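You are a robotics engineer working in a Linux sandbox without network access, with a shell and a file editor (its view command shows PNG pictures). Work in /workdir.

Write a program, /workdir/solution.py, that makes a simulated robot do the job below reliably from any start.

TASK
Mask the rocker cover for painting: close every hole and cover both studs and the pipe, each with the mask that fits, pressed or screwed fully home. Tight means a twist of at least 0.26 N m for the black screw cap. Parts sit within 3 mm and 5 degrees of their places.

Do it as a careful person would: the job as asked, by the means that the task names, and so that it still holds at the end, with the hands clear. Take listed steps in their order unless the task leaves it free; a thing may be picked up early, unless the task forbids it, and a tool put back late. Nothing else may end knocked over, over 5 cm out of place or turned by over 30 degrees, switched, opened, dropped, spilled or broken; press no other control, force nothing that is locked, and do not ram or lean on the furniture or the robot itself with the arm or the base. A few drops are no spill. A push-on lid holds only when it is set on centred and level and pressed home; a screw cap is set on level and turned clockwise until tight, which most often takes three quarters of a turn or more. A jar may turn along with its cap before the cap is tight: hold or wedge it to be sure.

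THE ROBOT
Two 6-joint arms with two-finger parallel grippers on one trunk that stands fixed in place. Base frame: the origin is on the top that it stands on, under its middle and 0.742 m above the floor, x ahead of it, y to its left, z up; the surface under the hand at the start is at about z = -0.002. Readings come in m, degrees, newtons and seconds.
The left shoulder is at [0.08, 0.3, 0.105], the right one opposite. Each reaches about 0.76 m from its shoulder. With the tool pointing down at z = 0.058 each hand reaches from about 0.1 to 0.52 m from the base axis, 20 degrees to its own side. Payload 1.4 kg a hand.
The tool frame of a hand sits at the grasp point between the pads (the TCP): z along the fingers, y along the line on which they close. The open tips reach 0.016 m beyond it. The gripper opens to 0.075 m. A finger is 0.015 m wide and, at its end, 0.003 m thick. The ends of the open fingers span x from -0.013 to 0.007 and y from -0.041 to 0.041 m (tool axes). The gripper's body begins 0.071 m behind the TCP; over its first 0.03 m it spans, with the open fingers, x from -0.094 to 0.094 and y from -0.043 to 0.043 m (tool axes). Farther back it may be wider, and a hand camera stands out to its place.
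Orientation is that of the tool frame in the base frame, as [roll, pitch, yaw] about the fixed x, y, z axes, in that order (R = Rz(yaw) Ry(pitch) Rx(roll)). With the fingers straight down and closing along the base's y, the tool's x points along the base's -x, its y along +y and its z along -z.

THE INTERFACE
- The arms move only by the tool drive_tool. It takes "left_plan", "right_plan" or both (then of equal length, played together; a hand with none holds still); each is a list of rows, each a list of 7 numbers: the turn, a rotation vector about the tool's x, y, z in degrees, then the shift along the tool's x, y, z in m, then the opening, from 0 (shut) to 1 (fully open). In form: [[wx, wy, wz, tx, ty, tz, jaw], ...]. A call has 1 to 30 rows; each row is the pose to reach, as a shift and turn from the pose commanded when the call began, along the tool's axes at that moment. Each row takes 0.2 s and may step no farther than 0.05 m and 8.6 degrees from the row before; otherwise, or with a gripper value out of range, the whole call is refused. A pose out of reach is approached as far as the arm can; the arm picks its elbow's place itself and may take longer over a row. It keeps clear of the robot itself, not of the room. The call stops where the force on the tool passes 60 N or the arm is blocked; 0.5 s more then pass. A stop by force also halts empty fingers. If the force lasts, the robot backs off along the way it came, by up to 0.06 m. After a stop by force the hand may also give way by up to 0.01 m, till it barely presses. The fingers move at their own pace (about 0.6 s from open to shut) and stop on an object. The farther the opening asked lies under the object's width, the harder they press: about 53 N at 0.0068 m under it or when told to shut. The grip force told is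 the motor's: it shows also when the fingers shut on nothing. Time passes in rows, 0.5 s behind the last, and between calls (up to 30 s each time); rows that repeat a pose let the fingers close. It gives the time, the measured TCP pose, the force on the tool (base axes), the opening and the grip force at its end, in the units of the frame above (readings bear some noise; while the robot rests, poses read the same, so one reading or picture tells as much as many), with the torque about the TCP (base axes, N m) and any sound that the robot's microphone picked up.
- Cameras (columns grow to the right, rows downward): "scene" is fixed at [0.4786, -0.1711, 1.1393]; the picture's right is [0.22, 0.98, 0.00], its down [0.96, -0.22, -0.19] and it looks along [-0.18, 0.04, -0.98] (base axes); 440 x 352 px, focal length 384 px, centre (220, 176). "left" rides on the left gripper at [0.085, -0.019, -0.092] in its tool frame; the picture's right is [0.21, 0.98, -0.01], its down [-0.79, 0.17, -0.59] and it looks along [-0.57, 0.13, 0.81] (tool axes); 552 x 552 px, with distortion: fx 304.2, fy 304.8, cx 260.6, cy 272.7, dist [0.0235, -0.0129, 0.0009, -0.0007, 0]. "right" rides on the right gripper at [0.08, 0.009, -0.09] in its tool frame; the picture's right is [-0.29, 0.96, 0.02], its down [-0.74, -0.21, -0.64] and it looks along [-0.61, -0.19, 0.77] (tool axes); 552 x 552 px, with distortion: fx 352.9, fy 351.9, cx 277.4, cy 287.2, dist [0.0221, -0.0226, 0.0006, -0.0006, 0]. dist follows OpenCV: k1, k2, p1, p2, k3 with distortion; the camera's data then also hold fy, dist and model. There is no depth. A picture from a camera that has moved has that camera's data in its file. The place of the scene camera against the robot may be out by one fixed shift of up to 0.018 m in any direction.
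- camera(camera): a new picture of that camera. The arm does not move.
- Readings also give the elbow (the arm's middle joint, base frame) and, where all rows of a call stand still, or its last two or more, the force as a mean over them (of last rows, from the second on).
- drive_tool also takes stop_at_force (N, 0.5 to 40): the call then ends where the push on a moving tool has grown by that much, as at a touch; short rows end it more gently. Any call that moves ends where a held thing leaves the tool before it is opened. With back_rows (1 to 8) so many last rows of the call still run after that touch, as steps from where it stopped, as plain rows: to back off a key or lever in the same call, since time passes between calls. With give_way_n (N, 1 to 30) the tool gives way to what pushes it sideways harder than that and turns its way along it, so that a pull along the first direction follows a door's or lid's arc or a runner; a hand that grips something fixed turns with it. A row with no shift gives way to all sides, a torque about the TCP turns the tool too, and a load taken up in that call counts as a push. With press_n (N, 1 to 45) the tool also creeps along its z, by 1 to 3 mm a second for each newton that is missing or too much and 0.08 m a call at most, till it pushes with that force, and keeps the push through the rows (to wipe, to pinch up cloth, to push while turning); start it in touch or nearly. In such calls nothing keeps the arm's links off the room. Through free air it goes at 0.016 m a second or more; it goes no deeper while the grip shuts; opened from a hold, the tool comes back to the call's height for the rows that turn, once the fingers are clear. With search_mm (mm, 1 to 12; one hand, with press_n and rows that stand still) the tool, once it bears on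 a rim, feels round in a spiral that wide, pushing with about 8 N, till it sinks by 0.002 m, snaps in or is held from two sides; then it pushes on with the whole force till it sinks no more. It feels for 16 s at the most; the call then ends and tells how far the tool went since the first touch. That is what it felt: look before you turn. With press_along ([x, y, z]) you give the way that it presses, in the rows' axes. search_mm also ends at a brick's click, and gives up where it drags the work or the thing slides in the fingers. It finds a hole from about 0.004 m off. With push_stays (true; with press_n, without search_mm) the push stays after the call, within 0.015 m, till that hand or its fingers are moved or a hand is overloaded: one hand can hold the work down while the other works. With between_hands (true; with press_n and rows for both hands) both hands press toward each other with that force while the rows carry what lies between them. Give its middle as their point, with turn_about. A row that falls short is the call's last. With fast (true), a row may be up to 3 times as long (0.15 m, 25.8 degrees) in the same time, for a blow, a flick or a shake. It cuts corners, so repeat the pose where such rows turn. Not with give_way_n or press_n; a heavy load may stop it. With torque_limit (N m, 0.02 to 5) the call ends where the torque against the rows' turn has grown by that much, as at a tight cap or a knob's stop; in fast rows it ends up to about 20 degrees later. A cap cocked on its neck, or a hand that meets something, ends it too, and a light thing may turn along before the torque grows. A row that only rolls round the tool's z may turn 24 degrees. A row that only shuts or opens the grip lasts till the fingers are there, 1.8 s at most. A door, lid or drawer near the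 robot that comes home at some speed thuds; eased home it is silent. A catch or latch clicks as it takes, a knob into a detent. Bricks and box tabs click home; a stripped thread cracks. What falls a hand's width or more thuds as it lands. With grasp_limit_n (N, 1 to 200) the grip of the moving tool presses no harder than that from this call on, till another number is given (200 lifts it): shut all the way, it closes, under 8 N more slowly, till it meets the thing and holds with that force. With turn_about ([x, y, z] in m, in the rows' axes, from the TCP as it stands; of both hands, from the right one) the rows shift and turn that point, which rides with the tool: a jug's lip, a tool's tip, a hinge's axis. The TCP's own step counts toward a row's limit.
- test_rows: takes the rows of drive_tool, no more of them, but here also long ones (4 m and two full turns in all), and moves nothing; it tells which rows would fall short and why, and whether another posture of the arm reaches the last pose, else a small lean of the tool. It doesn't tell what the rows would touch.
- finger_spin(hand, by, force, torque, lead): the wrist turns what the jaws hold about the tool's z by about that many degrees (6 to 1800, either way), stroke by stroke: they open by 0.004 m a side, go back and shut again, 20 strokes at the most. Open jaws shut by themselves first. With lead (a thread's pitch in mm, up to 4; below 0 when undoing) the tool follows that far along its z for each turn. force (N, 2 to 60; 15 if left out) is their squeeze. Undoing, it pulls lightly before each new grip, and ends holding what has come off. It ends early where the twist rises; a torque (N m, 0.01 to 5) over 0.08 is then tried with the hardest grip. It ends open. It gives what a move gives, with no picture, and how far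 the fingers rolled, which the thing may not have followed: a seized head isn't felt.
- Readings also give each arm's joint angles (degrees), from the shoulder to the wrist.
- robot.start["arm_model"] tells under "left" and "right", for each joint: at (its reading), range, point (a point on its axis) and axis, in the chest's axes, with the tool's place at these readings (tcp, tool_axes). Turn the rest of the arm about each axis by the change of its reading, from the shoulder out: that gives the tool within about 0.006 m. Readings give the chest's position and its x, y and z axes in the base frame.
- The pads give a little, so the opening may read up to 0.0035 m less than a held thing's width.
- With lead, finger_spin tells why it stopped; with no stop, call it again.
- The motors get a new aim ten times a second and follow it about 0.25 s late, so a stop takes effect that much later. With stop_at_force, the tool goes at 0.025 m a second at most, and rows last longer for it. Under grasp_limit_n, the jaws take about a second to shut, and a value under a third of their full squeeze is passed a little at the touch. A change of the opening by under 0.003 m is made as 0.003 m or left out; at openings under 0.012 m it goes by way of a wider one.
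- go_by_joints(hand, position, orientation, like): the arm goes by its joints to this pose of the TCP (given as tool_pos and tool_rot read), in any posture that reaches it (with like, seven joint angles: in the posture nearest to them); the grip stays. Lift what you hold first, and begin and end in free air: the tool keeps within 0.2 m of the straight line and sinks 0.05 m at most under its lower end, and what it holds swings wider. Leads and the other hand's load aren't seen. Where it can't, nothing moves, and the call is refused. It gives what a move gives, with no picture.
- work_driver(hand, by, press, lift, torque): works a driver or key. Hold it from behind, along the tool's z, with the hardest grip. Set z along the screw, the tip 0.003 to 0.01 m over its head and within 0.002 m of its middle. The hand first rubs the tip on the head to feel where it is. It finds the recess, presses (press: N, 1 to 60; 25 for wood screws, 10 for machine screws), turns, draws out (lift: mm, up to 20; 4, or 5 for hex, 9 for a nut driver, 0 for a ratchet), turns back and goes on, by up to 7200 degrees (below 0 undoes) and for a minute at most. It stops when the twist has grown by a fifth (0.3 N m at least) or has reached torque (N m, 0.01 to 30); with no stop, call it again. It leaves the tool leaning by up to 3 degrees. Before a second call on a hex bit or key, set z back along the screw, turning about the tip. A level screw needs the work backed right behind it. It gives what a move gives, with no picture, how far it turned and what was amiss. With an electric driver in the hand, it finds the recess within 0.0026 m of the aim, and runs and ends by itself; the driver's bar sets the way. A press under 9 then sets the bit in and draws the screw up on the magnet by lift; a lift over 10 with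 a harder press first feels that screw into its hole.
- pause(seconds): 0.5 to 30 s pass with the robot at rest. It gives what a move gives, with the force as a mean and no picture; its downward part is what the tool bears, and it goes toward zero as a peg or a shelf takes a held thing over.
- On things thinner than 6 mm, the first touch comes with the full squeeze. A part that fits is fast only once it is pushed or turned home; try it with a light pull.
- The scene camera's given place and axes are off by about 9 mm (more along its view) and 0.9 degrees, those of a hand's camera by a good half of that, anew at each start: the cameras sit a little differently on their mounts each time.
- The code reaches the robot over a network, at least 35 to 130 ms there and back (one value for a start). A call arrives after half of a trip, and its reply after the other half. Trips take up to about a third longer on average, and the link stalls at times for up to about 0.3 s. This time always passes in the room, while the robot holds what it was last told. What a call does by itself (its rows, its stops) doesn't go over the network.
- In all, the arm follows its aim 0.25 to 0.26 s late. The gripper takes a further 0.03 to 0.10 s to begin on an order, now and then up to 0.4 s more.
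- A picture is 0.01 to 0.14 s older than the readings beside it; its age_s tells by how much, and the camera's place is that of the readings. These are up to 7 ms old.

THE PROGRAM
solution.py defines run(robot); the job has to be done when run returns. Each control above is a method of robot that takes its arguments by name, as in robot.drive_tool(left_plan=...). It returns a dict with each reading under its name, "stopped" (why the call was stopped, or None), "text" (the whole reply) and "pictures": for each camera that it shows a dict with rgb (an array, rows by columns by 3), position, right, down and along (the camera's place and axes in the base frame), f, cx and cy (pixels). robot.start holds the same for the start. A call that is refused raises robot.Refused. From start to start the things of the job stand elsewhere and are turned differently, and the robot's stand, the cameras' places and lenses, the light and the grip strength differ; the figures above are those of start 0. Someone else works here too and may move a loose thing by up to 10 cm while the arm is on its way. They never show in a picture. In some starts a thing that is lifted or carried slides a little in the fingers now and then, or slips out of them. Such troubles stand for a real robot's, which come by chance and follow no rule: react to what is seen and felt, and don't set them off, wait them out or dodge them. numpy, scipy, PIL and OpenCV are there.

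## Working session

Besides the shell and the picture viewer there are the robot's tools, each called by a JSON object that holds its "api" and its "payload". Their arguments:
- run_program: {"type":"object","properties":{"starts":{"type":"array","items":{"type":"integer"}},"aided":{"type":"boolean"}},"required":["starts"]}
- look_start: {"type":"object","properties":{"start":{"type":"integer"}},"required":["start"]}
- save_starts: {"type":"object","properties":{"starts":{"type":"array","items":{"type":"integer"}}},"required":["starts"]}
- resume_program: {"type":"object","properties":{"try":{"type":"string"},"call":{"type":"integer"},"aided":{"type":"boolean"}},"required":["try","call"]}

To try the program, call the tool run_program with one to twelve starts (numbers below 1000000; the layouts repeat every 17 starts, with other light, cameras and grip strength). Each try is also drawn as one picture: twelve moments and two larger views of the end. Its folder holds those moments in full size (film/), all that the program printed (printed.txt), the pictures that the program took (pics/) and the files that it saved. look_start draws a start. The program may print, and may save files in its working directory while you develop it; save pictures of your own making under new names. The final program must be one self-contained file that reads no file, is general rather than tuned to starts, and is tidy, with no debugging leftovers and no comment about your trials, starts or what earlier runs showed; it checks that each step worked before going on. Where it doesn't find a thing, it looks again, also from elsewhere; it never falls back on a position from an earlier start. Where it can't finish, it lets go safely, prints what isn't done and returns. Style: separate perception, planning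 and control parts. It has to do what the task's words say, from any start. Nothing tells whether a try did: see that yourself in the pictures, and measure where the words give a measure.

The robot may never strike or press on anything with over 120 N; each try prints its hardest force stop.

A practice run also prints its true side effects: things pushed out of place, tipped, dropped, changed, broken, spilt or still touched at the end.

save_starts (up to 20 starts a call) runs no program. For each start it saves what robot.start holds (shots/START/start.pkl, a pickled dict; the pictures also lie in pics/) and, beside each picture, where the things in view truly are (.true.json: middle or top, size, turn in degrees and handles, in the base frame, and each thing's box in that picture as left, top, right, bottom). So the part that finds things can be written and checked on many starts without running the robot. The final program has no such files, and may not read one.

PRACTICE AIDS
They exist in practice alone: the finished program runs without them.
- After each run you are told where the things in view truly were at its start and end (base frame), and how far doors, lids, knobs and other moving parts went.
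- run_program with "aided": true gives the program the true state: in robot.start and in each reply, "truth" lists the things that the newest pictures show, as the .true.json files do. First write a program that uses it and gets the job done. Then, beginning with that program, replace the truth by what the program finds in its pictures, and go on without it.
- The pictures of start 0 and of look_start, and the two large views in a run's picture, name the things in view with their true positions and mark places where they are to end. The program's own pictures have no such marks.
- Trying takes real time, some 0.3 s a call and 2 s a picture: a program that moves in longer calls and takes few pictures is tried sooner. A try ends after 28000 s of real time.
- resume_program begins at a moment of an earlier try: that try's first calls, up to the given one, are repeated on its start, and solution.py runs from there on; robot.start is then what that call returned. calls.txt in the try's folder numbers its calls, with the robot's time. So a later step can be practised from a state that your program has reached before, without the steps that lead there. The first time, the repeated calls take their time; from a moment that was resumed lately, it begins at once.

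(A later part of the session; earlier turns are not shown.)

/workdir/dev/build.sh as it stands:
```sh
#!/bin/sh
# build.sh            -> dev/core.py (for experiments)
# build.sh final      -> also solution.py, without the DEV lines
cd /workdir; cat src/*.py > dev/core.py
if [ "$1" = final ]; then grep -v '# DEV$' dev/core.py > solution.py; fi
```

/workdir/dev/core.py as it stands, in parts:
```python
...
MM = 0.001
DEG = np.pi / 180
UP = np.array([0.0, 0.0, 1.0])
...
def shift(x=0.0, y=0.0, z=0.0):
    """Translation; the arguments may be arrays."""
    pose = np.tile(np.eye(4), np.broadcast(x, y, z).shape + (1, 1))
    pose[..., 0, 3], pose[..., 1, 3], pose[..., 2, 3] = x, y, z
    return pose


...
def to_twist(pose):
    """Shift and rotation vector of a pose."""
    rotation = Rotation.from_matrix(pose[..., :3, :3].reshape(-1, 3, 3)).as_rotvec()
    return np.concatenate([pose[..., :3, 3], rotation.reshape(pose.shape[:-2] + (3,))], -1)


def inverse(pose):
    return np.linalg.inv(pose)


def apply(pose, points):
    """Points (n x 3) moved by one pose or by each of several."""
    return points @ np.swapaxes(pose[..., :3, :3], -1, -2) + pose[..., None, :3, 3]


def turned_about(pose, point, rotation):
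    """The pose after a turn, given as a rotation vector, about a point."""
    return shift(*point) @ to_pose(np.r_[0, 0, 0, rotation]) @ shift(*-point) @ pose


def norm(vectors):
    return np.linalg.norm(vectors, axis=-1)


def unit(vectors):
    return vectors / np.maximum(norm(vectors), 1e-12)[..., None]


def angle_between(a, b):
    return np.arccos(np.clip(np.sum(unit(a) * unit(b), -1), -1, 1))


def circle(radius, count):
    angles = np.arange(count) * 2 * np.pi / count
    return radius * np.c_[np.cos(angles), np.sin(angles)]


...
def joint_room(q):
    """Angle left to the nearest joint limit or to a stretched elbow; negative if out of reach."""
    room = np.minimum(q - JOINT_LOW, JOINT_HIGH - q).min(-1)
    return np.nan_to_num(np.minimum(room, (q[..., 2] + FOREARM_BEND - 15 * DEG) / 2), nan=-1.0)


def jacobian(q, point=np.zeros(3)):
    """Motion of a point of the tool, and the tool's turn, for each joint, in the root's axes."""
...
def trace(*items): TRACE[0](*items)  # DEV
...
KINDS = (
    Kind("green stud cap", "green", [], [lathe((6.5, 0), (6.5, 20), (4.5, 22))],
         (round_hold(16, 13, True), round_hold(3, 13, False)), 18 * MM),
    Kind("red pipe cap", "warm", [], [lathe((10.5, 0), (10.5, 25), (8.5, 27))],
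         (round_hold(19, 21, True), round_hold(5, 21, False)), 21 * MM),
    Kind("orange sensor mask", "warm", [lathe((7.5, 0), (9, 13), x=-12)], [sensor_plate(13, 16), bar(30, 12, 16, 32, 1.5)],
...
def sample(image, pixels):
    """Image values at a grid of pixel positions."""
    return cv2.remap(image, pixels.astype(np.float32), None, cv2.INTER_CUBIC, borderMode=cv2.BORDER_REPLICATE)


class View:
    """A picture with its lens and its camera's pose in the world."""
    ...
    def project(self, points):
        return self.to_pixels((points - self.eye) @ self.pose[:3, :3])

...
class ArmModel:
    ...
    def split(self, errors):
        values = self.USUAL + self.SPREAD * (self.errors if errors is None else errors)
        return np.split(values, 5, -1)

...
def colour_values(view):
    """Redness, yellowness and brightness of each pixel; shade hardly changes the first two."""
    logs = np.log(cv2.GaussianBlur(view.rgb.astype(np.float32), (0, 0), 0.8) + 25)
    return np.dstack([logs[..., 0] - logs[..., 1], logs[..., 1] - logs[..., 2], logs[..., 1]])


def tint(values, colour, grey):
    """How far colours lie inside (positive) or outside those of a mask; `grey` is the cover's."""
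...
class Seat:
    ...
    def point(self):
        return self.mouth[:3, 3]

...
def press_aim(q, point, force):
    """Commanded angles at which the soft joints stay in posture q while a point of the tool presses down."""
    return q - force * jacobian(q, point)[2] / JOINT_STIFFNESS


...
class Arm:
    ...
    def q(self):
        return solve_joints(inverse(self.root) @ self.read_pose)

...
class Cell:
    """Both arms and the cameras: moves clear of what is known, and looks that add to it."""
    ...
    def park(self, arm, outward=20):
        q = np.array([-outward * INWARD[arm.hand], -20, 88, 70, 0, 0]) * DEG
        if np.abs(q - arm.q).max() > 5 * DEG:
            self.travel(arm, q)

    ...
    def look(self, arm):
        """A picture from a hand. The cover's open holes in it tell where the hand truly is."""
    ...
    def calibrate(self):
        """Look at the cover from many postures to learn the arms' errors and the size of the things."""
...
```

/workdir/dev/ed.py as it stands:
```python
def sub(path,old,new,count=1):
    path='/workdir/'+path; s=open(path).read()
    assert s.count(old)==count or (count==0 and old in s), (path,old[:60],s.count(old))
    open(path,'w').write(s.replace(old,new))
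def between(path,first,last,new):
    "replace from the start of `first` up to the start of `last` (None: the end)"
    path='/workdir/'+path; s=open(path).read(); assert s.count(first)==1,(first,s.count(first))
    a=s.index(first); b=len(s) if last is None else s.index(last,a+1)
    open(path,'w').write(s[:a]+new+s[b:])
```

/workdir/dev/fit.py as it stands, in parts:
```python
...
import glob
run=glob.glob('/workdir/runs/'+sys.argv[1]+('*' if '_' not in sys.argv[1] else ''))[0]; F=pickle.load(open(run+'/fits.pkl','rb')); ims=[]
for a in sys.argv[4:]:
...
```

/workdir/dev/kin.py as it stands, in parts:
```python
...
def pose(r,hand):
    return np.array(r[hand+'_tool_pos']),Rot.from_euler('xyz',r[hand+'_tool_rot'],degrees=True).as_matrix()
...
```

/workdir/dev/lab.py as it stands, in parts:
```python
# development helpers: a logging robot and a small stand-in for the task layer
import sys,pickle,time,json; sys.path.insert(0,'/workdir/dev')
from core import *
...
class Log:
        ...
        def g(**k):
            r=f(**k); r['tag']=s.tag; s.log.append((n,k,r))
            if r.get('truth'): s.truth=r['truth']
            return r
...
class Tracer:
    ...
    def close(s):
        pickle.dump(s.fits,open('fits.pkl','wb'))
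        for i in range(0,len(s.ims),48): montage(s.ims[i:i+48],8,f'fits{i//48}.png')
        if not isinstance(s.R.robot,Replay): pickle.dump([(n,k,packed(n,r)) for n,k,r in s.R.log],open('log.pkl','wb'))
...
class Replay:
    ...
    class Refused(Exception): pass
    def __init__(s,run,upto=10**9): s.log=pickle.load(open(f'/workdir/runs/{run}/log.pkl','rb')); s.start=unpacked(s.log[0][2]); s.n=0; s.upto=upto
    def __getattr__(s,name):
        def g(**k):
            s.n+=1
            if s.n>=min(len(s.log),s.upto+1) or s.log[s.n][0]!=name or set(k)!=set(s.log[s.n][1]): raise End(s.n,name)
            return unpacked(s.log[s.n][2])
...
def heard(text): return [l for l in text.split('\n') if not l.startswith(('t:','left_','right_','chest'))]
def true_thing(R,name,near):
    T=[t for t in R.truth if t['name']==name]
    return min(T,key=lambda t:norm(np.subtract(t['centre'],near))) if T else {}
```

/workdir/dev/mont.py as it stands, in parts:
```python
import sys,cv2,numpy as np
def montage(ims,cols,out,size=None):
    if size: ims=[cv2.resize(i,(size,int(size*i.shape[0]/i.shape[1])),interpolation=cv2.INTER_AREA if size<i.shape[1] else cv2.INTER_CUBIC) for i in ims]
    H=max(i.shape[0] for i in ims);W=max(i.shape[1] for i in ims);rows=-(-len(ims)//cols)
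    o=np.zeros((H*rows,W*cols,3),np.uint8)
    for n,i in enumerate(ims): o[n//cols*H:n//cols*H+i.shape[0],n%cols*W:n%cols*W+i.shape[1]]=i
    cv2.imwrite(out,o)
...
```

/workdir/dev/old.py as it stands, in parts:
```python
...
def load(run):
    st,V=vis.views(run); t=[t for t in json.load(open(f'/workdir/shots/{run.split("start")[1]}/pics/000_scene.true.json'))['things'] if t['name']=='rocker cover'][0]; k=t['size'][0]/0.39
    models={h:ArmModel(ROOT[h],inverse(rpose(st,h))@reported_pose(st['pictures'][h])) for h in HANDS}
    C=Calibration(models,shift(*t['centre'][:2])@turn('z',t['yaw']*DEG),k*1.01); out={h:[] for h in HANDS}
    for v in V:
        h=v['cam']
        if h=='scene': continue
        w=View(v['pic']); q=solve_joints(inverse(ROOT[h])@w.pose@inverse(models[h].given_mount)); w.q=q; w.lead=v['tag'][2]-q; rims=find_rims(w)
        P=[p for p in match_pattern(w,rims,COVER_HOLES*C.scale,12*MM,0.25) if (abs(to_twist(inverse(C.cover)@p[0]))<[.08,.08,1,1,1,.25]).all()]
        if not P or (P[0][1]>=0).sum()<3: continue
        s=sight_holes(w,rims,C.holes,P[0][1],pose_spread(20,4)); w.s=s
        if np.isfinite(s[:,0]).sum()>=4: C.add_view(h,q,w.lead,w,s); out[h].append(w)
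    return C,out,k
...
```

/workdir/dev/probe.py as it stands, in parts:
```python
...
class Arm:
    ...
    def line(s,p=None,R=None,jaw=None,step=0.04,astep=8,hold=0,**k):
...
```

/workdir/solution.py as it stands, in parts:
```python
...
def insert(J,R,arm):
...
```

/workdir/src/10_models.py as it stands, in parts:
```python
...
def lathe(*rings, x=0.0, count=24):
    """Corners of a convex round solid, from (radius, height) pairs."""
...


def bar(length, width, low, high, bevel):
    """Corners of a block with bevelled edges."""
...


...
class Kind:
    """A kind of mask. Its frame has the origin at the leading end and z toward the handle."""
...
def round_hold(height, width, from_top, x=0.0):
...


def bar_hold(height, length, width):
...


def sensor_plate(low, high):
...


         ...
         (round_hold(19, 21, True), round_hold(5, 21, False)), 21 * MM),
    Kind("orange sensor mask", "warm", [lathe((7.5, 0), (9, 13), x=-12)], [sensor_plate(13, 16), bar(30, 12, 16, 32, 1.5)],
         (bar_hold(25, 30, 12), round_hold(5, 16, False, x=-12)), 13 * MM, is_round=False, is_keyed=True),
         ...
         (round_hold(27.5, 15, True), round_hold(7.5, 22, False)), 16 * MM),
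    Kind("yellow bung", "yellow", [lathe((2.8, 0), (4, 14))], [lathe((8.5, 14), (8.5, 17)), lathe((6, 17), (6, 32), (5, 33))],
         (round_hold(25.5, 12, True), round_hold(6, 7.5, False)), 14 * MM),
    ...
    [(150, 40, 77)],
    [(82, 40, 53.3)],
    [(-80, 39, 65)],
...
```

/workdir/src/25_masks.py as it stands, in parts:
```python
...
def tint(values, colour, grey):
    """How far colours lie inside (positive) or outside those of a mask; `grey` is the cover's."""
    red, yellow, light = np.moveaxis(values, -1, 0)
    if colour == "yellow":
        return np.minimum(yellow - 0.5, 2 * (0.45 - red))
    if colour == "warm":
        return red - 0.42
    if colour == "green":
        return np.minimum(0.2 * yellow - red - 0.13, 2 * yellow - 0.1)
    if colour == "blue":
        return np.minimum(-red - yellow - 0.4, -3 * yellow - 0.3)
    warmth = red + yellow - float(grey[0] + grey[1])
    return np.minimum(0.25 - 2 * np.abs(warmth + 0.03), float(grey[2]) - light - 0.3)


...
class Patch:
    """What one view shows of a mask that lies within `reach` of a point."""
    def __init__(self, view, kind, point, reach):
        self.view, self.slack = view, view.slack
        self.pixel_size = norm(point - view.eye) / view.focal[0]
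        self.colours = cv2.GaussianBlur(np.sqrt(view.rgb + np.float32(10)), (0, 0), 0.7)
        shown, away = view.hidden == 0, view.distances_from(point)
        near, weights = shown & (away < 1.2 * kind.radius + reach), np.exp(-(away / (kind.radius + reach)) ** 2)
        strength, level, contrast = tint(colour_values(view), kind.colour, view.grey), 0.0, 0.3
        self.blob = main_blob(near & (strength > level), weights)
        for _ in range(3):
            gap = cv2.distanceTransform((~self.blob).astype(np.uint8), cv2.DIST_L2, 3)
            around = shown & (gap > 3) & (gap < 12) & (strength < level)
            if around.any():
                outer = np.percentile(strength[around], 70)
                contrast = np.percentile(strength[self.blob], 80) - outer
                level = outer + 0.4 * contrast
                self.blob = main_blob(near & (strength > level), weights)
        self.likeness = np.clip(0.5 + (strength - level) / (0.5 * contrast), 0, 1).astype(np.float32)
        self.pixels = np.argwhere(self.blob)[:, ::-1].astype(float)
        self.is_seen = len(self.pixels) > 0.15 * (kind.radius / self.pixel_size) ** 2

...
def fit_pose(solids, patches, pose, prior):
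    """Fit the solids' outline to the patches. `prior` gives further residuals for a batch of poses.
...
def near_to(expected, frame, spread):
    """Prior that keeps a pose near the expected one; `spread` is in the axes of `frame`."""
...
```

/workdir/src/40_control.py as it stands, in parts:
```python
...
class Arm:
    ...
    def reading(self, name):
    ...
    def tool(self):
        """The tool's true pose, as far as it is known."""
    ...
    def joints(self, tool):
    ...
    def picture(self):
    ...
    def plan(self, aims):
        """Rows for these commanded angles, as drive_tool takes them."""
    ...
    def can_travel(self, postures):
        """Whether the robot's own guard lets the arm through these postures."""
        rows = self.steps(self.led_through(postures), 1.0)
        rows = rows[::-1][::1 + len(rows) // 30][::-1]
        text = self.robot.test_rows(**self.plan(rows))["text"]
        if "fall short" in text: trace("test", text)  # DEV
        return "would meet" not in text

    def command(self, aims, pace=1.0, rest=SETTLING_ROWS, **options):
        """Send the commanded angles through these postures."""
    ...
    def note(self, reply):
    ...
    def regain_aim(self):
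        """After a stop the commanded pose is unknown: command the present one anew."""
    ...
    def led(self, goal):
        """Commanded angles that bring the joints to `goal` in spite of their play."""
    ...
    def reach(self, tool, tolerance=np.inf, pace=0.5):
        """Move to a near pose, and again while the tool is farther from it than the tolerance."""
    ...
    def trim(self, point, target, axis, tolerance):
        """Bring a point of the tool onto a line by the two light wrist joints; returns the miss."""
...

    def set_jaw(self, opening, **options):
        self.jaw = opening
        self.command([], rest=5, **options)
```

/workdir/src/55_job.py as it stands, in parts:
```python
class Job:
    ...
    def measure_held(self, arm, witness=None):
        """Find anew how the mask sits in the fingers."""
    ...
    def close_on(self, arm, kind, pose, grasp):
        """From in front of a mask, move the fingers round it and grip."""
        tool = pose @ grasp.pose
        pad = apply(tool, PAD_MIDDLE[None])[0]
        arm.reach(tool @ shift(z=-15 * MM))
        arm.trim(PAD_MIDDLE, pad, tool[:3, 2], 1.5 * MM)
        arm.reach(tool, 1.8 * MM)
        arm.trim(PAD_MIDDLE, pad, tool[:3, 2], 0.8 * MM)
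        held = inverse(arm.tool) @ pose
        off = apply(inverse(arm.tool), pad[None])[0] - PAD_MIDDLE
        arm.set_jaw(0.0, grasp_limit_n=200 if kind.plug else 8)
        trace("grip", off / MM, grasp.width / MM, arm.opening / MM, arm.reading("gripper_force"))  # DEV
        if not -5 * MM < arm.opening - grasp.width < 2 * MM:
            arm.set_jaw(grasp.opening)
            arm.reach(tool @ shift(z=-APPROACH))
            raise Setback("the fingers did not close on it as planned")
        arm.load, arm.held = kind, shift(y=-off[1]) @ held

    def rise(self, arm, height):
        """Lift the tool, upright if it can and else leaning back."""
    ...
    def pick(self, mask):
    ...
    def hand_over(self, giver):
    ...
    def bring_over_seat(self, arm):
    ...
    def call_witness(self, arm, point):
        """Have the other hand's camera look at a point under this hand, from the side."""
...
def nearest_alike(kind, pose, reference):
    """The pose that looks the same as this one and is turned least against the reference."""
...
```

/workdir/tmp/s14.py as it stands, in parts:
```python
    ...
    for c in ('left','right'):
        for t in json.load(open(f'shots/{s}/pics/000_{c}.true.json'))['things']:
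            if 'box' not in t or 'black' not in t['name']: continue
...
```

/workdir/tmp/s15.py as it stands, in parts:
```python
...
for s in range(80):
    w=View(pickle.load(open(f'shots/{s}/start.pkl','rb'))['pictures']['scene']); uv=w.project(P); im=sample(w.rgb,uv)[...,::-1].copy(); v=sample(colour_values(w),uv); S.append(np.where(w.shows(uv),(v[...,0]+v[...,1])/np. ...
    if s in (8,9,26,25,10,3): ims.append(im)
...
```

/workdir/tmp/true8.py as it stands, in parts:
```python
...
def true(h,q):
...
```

View /workdir/tmp/a.png

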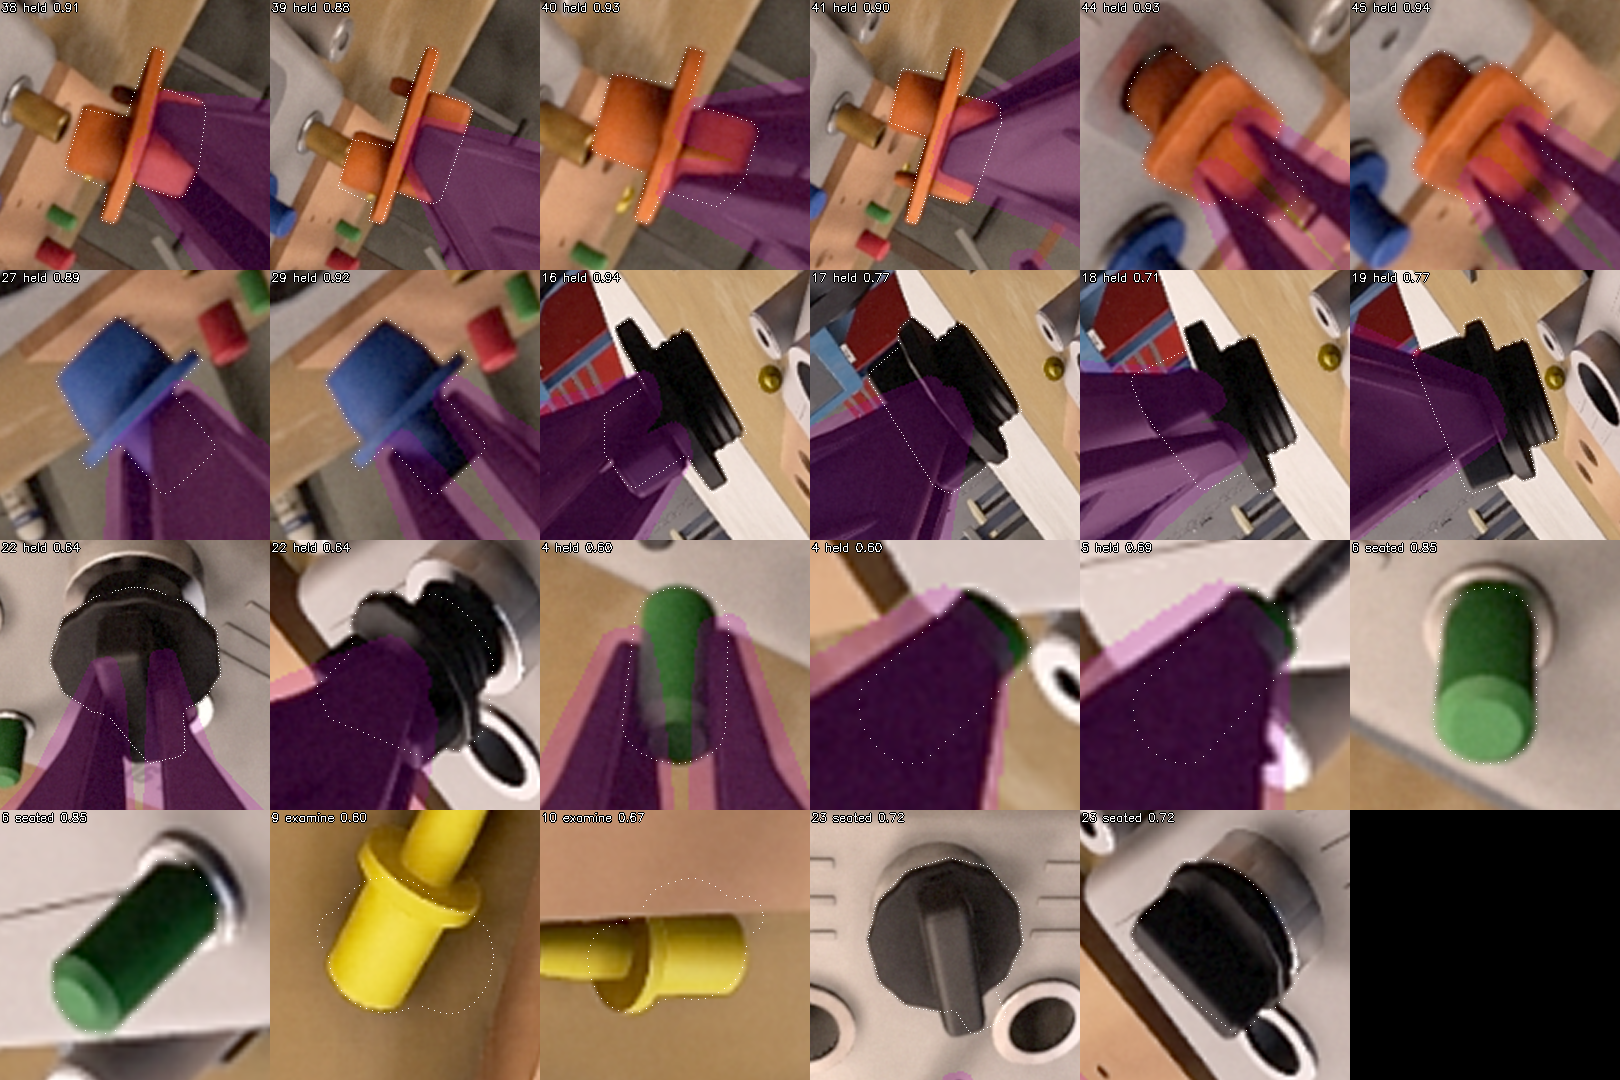

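```bash
cd /workdir && cat > dev/prof.py <<'EOF'
# prof.py RUN n:view ... -> side views rectified onto the part's axial plane, with a 5 mm grid (nominal mm)
import sys; sys.path.insert(0,'/workdir/dev')
from lab import *
import glob
run=glob.glob('/workdir/runs/'+sys.argv[1]+'*')[0]; F=pickle.load(open(run+'/fits.pkl','rb')); ims=[]
for a in sys.argv[2:]:
    a=a.split(':'); tag,kind,pose,ov,V,_=F[int(a[0])]; v=V[int(a[1])][0]; k=kind.height/[q for q in KINDS if q.name==kind.name][0].height
    z=pose[:3,2]; x=unit(np.cross(z,v.eye-pose[:3,3])); px=8
    if kind.is_keyed: x=pose[:3,0]
    U,W=np.meshgrid(np.arange(-30,30,1/px),np.arange(40,-5,-1/px)); P=pose[:3,3]+(U[...,None]*x+W[...,None]*z)*MM*k
    im=(255*(sample(v.rgb,v.project(P))[...,::-1]/255.)**.55).astype('u1').copy(); im[::5*px,::px]=255; im[::px,::5*px]=255; im[40*px,::2]=255; im[::2,30*px]=255
    cv2.putText(im,f'{a[0]} el {90-angle_between(z,v.eye-pose[:3,3]-z*.014)/DEG:.0f}',(2,14),0,.5,(255,255,0)); ims.append(im)
montage(ims,3,'/workdir/tmp/a.png')
EOF
python3 dev/prof.py 016 39:1 41:1 27:1 16:1 18:1 19:1
```

```text
(no output)
```

View /workdir/tmp/a.png

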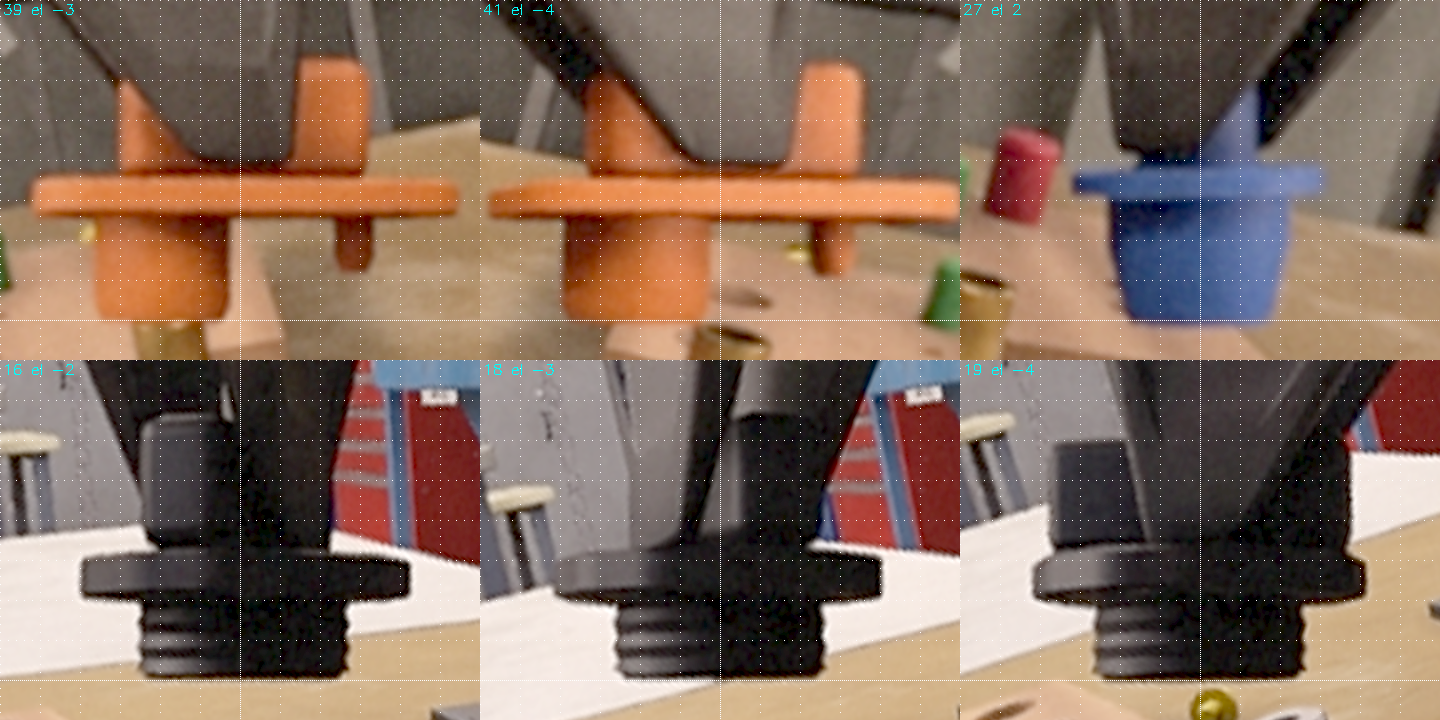

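```bash
cd /workdir && python3 - <<'EOF'
import sys; sys.path.insert(0,'/workdir/dev')
from ed import *
between('src/10_models.py','    Kind("orange sensor mask"','    Kind("yellow bung"','''    Kind("orange sensor mask", "warm", [lathe((7.5, 0), (8.3, 1.5), (8.3, 13), x=-10), lathe((2, 6), (2.3, 13), x=14, count=8)],
         [sensor_plate(13, 17), bar(30, 12, 17, 32, 1.5)],
         (bar_hold(25.5, 30, 12), round_hold(5, 16.6, False, x=-10)), 13 * MM, is_round=False, is_keyed=True),
    Kind("black screw cap", "black", [lathe((12.8, 0), (12.8, 10))], [lathe((21, 10), (21, 16), count=12), bar(37, 11, 16, 31, 1.5)],
         (bar_hold(24.5, 37, 11), round_hold(2, 26, False)), 10 * MM, is_round=False, is_screwed=True),
    Kind("blue bung", "blue", [lathe((9.3, 0), (11.4, 16))], [lathe((16, 16), (16, 19)), lathe((7.5, 19), (7.5, 34), (6.5, 35))],
         (round_hold(27.5, 15, True), round_hold(7.5, 21, False)), 16 * MM),
''')
sub('src/10_models.py','[(82, 40, 53.3)]','[(80, 40, 53.3)]')
EOF
sh dev/build.sh; cat > tmp/c1.py <<'EOF'
import sys; sys.path.insert(0,'/workdir/dev')
from old import *
S=420; im=np.full((2,int(2.2*S),int(1.9*S),3),255,'u1'); D={}
def dot(v,c,r=2):
    cv2.circle(im[0],(int((v[0]+.7)*S),int((1.6-v[1])*S*.8)),r,c,-1); cv2.circle(im[1],(int((v[2]-3.3)*S*.8),int((1.6-v[1])*S*.8)),r,c,-1)
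col={'blue':(255,0,0),'yellow':(0,200,230),'green':(0,150,0),'red':(0,0,220),'orange':(0,120,255),'black':(0,0,0),'mask':(200,100,200),'rocker':(160,160,160)}
for s in range(80):
    st=pickle.load(open(f'shots/{s}/start.pkl','rb'))
    for c in ('scene','left','right'):
        v=View(st['pictures'][c]); V=colour_values(v)
        for t in json.load(open(f'shots/{s}/pics/000_{c}.true.json'))['things']:
            n=t['name'].split()[0]; l,u,r,b=np.clip(t['box'],0,None).astype(int); P=V[u:b+1,l:r+1].reshape(-1,3)
            if len(P)<40 or l<3 or u<3 or r>v.size[0]-4 or b>(345 if c=='scene' else 260): continue
            if n in('mask','rocker'): val=np.median(P,0)
            else:
                bg=np.median(V[max(u-10,0):b+11,max(l-10,0):r+11].reshape(-1,3),0); dot(bg,(120,120,0),1)
                k=-P[:,2] if n=='black' else P[:,1]-P[:,0]*(P[:,0]>0) if n=='yellow' else tint(P,{'red':'warm','orange':'warm'}.get(n,n),v.grey); val=P[k>=np.percentile(k,90)].mean(0)
            dot(val,col[n],2 if c=='scene' else 3)
for i in range(2):
    for y in np.arange(-1,1.6,.5): cv2.line(im[i],(0,int((1.6-y)*S*.8)),(999,int((1.6-y)*S*.8)),(220,220,220)); cv2.putText(im[i],str(y),(0,int((1.6-y)*S*.8)),0,.5,0)
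for x in np.arange(-.5,1.2,.25): cv2.putText(im[0],f'|{x}',(int((x+.7)*S),12),0,.5,0)
for x in np.arange(3.5,5.6,.5): cv2.putText(im[1],f'|{x}',(int((x-3.3)*S*.8),12),0,.5,0)
cv2.imwrite('tmp/a.png',np.hstack(im))
EOF
python3 tmp/c1.py
```

```text
Traceback (most recent call last):
  File "/workdir/tmp/c1.py", line 12, in <module>
    n=t['name'].split()[0]; l,u,r,b=np.clip(t['box'],0,None).astype(int); P=V[u:b+1,l:r+1].reshape(-1,3)
                                            ~^^^^^^^
KeyError: 'box'
```

```bash
cd /workdir && head -c 400 shots/3/pics/000_scene.true.json; K=$(python3 -c "
import json;t=json.load(open('shots/3/pics/000_scene.true.json'))['things'][0];print([k for k in t if 'box' in k or 'pix' in k or 'pic' in k][0])"); echo $K; sed -i "s/t\['box'\]/t['$K']/" tmp/c1.py; python3 tmp/c1.py
```

```text
{"time_s": 0.0, "things": [{"name": "blue bung", "centre": [0.191, -0.038, 0.01], "size": [0.031, 0.031, 0.034], "yaw": -10.0, "tilt": 0, "foot_top_z": [-0.007, 0.027], "box": [212, 127, 221, 136]}, {"name": "blue bung", "centre": [0.34, -0.379, 0.01], "size": [0.031, 0.031, 0.034], "yaw": 156.0, "tilt": 0, "foot_top_z": [-0.007, 0.027]}, {"name": "blue bung", "centre": [0.219, 0.218, 0.01], "sizeboxTraceback (most recent call last):
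  File "/workdir/tmp/c1.py", line 12, in <module>
    n=t['name'].split()[0]; l,u,r,b=np.clip(t['box'],0,None).astype(int); P=V[u:b+1,l:r+1].reshape(-1,3)
                                            ~^^^^^^^
KeyError: 'box'
```

```bash
cd /workdir && sed -i "s/t\['box'\]/t.get('box',[0,0,0,0])/" tmp/c1.py; python3 tmp/c1.py
```

```text
(no output)
```

View /workdir/tmp/a.png

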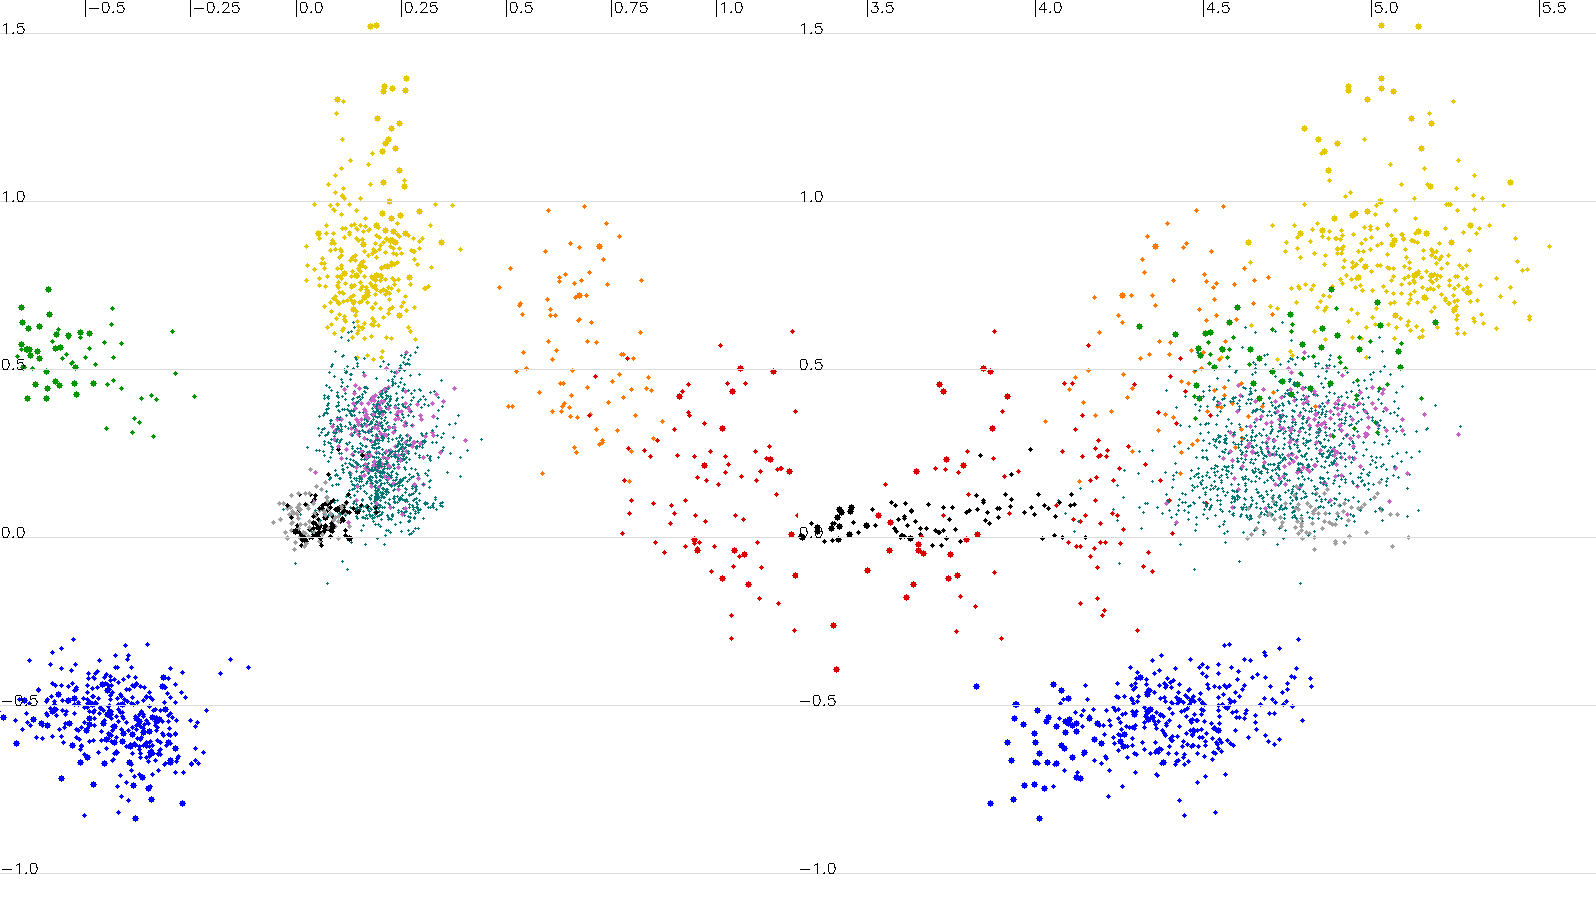

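```bash
cd /workdir && python3 - <<'EOF'
import sys; sys.path.insert(0,'/workdir/dev')
from ed import *
sub('src/25_masks.py','return np.minimum(yellow - 0.5, 2 * (0.45 - red))','return np.minimum(yellow - 0.5 * red - 0.4, 4 * (0.35 - np.abs(red - 0.13)))')
sub('src/25_masks.py','''        strength, level, contrast = tint(colour_values(view), kind.colour, view.grey), 0.0, 0.3
''','''        strength, contrast = tint(colour_values(view), kind.colour, view.grey), 0.3
        ranked = np.sort(np.r_[strength[near], 0])[::-1]
        peak = ranked[:1 + int(0.3 * kind.area / self.pixel_size ** 2)].mean()
        level = max(0.5 * (peak + ranked[len(ranked) // 2]), 0.0)
''')
sub('src/10_models.py','lathe((21, 10), (21, 16), count=12)','lathe((20.5, 10), (20.5, 16))')
sub('src/40_control.py','''    def set_jaw(self''','''    def lower(self, point, drop):
        """Move a point of the tool down by the shoulder alone, so that the other joints stick."""
        change = np.zeros(6)
        change[1] = -drop / jacobian(self.q, point)[2, 1]
        self.command([self.led(self.q + change)], 0.15, rest=2)

    def set_jaw(self''')
sub('src/55_job.py','if not -5 * MM < arm.opening - grasp.width < 2 * MM:','if not (-5 * MM if kind.plug else -0.6 * grasp.width) < arm.opening - grasp.width < 2 * MM:')
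sub('src/40_control.py','''        if "fall short" in text: trace''','''        if "would meet" in text: trace''')
EOF
cat > solution.py <<'EOF'
import sys; sys.path.insert(0,'/workdir/dev')
from lab import *
def sift(B,R):
    T=R.start['truth']; c=[t for t in T if t['name']=='rocker cover'][0]; off=B.cover[:2,3]-c['centre'][:2]
    B.masks=[m for m in B.masks if any(t['name']==m.kind.name and norm(t['centre'][:2]+off-m.point[:2])<.03 for t in T)]
    for m in B.masks: m.oddness=0
def insert(J,R,arm):
    seat,home=J.bring_over_seat(arm); k=arm.load; w=J.call_witness(arm,seat.point+[0,0,.015]); J.measure_held(arm); J.measure_held(arm,w); home=nearest_alike(k,home,arm.tool@arm.held); J.cell.park(w)
    tip=lambda:(arm.tool@arm.held)[:3,3]-seat.point
    def st(tag):
        arm.picture(); t=true_thing(R,k.name,seat.point); trace(tag,tip()/MM,arm.reading('contact_force'),arm.heard,t.get('centre'),t.get('tilt'),t.get('yaw')); arm.heard=''
    at=lambda z:shift(z=k.depth+z)@home@inverse(arm.held); point=arm.held[:3,3]; x=unit(at(0)[:3,0]*[1,1,0])
    def aim(off): arm.trim(point,seat.point+x*off*MM,jacobian(arm.q,point)[:3,1],.3*MM)
    arm.reach(at(.005)); out=[]
    for off in (3,2,1,-3,-2,-1,0):
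        aim(off); arm.lower(point,tip()[2]+.006); out.append((off,round(float(tip()@x/MM),1),round(float(tip()[2]/MM),1),float(arm.reading('contact_force')[2]))); arm.lower(point,tip()[2]-.004)
    trace('pecks',out); J.measure_held(arm)
    aim(2.5); arm.lower(point,tip()[2]); st('touch')
    r=arm.note(R.drive_tool(**arm.plan([arm.aim]*3),press_n=6,search_mm=5)); trace(heard(r['text'])); st('searched'); arm.regain_aim(); st('regained')
    if tip()[2]>-.003: arm.reach(at(.01)); J.measure_held(arm); point=arm.held[:3,3]; arm.reach(at(.005)); aim(0); arm.lower(point,tip()[2]+.006); st('direct')
    arm.reach(at(-k.depth)); st('in')
    if k.is_screwed:
        T0=at(-.005); A=np.arange(-180,181,10)*DEG; pose=lambda a,z=0:shift(z=z)@turned_about(T0,seat.point,UP*a)
        ok=np.array([joint_room(arm.joints(pose(a)))>4*DEG for a in A]); trace('ok',A[ok]/DEG); hi=0
        while joint_room(arm.joints(pose(hi+10*DEG)))>4*DEG: hi+=10*DEG
        a=0; done=False
        for n in range(4):
            out=[]
            while a>hi-np.pi+.01 and not done:
                b=max(a-30*DEG,hi-np.pi); arm.command([press_aim(arm.joints(pose(c)),point,6) for c in np.linspace(a,b,5)[1:]],.7,rest=2); a=b
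                lag=to_twist(arm.tool@inverse(pose(a)))[5]/DEG; arm.picture(); t=true_thing(R,k.name,seat.point); out.append((int(a/DEG),round(float(lag),1),float(arm.reading('wrist_torque')[2]),round(arm.opening/MM,1),t['yaw'],t['centre'][2],arm.heard)); done=abs(lag)>25 or arm.opening>.018
            trace('stroke',out)
            if done: break
            arm.set_jaw(.052); arm.command([arm.joints(pose(c,.003)) for c in np.linspace(a,a+np.pi,19)]); a+=np.pi; arm.reach(pose(a)); arm.set_jaw(0)
        arm.command([arm.q])
    else:
      q=arm.joints(at(-k.depth))
      if not k.plug:
        arm.load=None; arm.set_jaw(arm.opening+.022); st('open'); J.rise(arm,.025); arm.set_jaw(0,grasp_limit_n=200); point=np.array([.0015,0,.016]); T=shift(z=k.height-apply(at(-k.depth),point[None])[0][2]+home[2,3])@at(-k.depth)
        arm.reach(shift(z=.022)@T); arm.trim(point,seat.point,UP,.4*MM); q=arm.joints(T)
      for F in (5,10,17,25,34,42):
        arm.command([press_aim(q,point,F)],.4); h=arm.heard; st(f'F{F}')
        if h: break
      arm.command([q])
    seat.is_taken=True; arm.load=None; arm.set_jaw(arm.opening+.016); J.rise(arm,.035); V=[J.cell.look(arm)]; st('end')
    P=[Patch(v,k,seat.head,.005) for v in V]; pose,ov=fit_pose(k.head,P,home,near_to(home,home,np.r_[np.array([.3,.3,5])*MM,np.array([3,3,60])*DEG])); trace('seated',J,k,pose,ov,P,(pose-home)[:3,3]/MM)
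def run(robot):
    R=Log(robot); T=Tracer(R)
    try:
        C=Cell(R); C.calibrate(); J=Job(C); B=C.bench; note=B.note_masks; B.note_masks=lambda v:(note(v),sift(B,R)); sift(B,R)
        for kind in [B.kinds[i] for i in (0,1,5,3,2,4)]:
            try:
                m=min([m for m in B.masks if m.kind is kind],key=lambda m:abs(m.point[0]-.22)); arm,g=J.pick(m)
                if not g.from_top: arm=J.hand_over(arm)
                insert(J,R,arm)
            except Exception as e:
                trace('FAIL',kind.name,e,[f.name for f in traceback.extract_tb(e.__traceback__)] if isinstance(e,Setback) else traceback.format_exc()[-900:])
                for a in C.arms:
                    if a.load: a.load=None; a.set_jaw(.05)
    finally: T.close()
EOF
sh dev/build.sh; python3 -c "import solution"
```

```text
(no output)
```

{"api": "run_program", "payload": {"starts": [6], "aided": true}}

```text
start 6: the program ran to its end; ended at 725 s after 561 calls; force stops 0; side effects: none; picture: runs/017_start6/film.png
truly, at the start (base frame, m): blue bung middle [0.099, -0.139, 0.012], turned -95.0 degrees; blue bung middle [0.122, -0.22, 0.012], turned -128.0 degrees; blue bung middle [0.147, 0.176, 0.012], turned -73.0 degrees; blue bung middle [0.472, 0.263, 0.012], turned -87.0 degrees; yellow bung middle [0.366, -0.431, 0.003], turned -135.0 degrees; yellow bung middle [0.292, 0.467, 0.003], turned 117.0 degrees; yellow bung middle [0.209, -0.351, 0.003], turned -166.0 degrees; yellow bung middle [0.341, 0.255, 0.003], turned -11.0 degrees; green stud cap middle [0.324, -0.285, 0.027], turned -61.0 degrees; green stud cap middle [0.333, 0.374, 0.027], turned 145.0 degrees; red pipe cap middle [0.364, 0.401, 0.03], turned -25.0 degrees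; black screw cap middle [0.45, -0.406, 0.01], turned 119.0 degrees; orange sensor mask middle [0.523, 0.175, 0.009], turned -129.0 degrees; mask board middle [0.329, 0.347, 0.006], turned 92.0 degrees; mask board middle [0.325, -0.348, 0.006], turned 95.0 degrees; rocker cover middle [0.32, -0.012, 0.036], turned 90.0 degrees
truly, at the end (base frame, m): blue bung middle [0.099, -0.139, 0.012], turned -95.0 degrees; blue bung middle [0.122, -0.22, 0.012], turned -128.0 degrees; blue bung middle [0.32, 0.106, 0.051], turned -25.0 degrees; blue bung middle [0.472, 0.263, 0.012], turned -87.0 degrees; yellow bung middle [0.292, 0.467, 0.003], turned 117.0 degrees; yellow bung middle [0.24, 0.126, 0.049], turned 92.0 degrees; yellow bung middle [0.341, 0.255, 0.003], turned -11.0 degrees; green stud cap middle [0.36, -0.091, 0.061], turned -30.0 degrees; red pipe cap middle [0.303, 0.134, 0.058], turned -86.0 degrees; black screw cap middle [0.28, -0.091, 0.069], turned 125.0 degrees; orange sensor mask middle [0.28, 0.067, 0.051], turned 90.0 degrees; rocker cover middle [0.319, -0.012, 0.036], turned 90.0 degrees; mask board middle [0.329, 0.348, 0.006], turned 92.0 degrees; mask board middle [0.325, -0.348, 0.006], turned 95.0 degrees
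```

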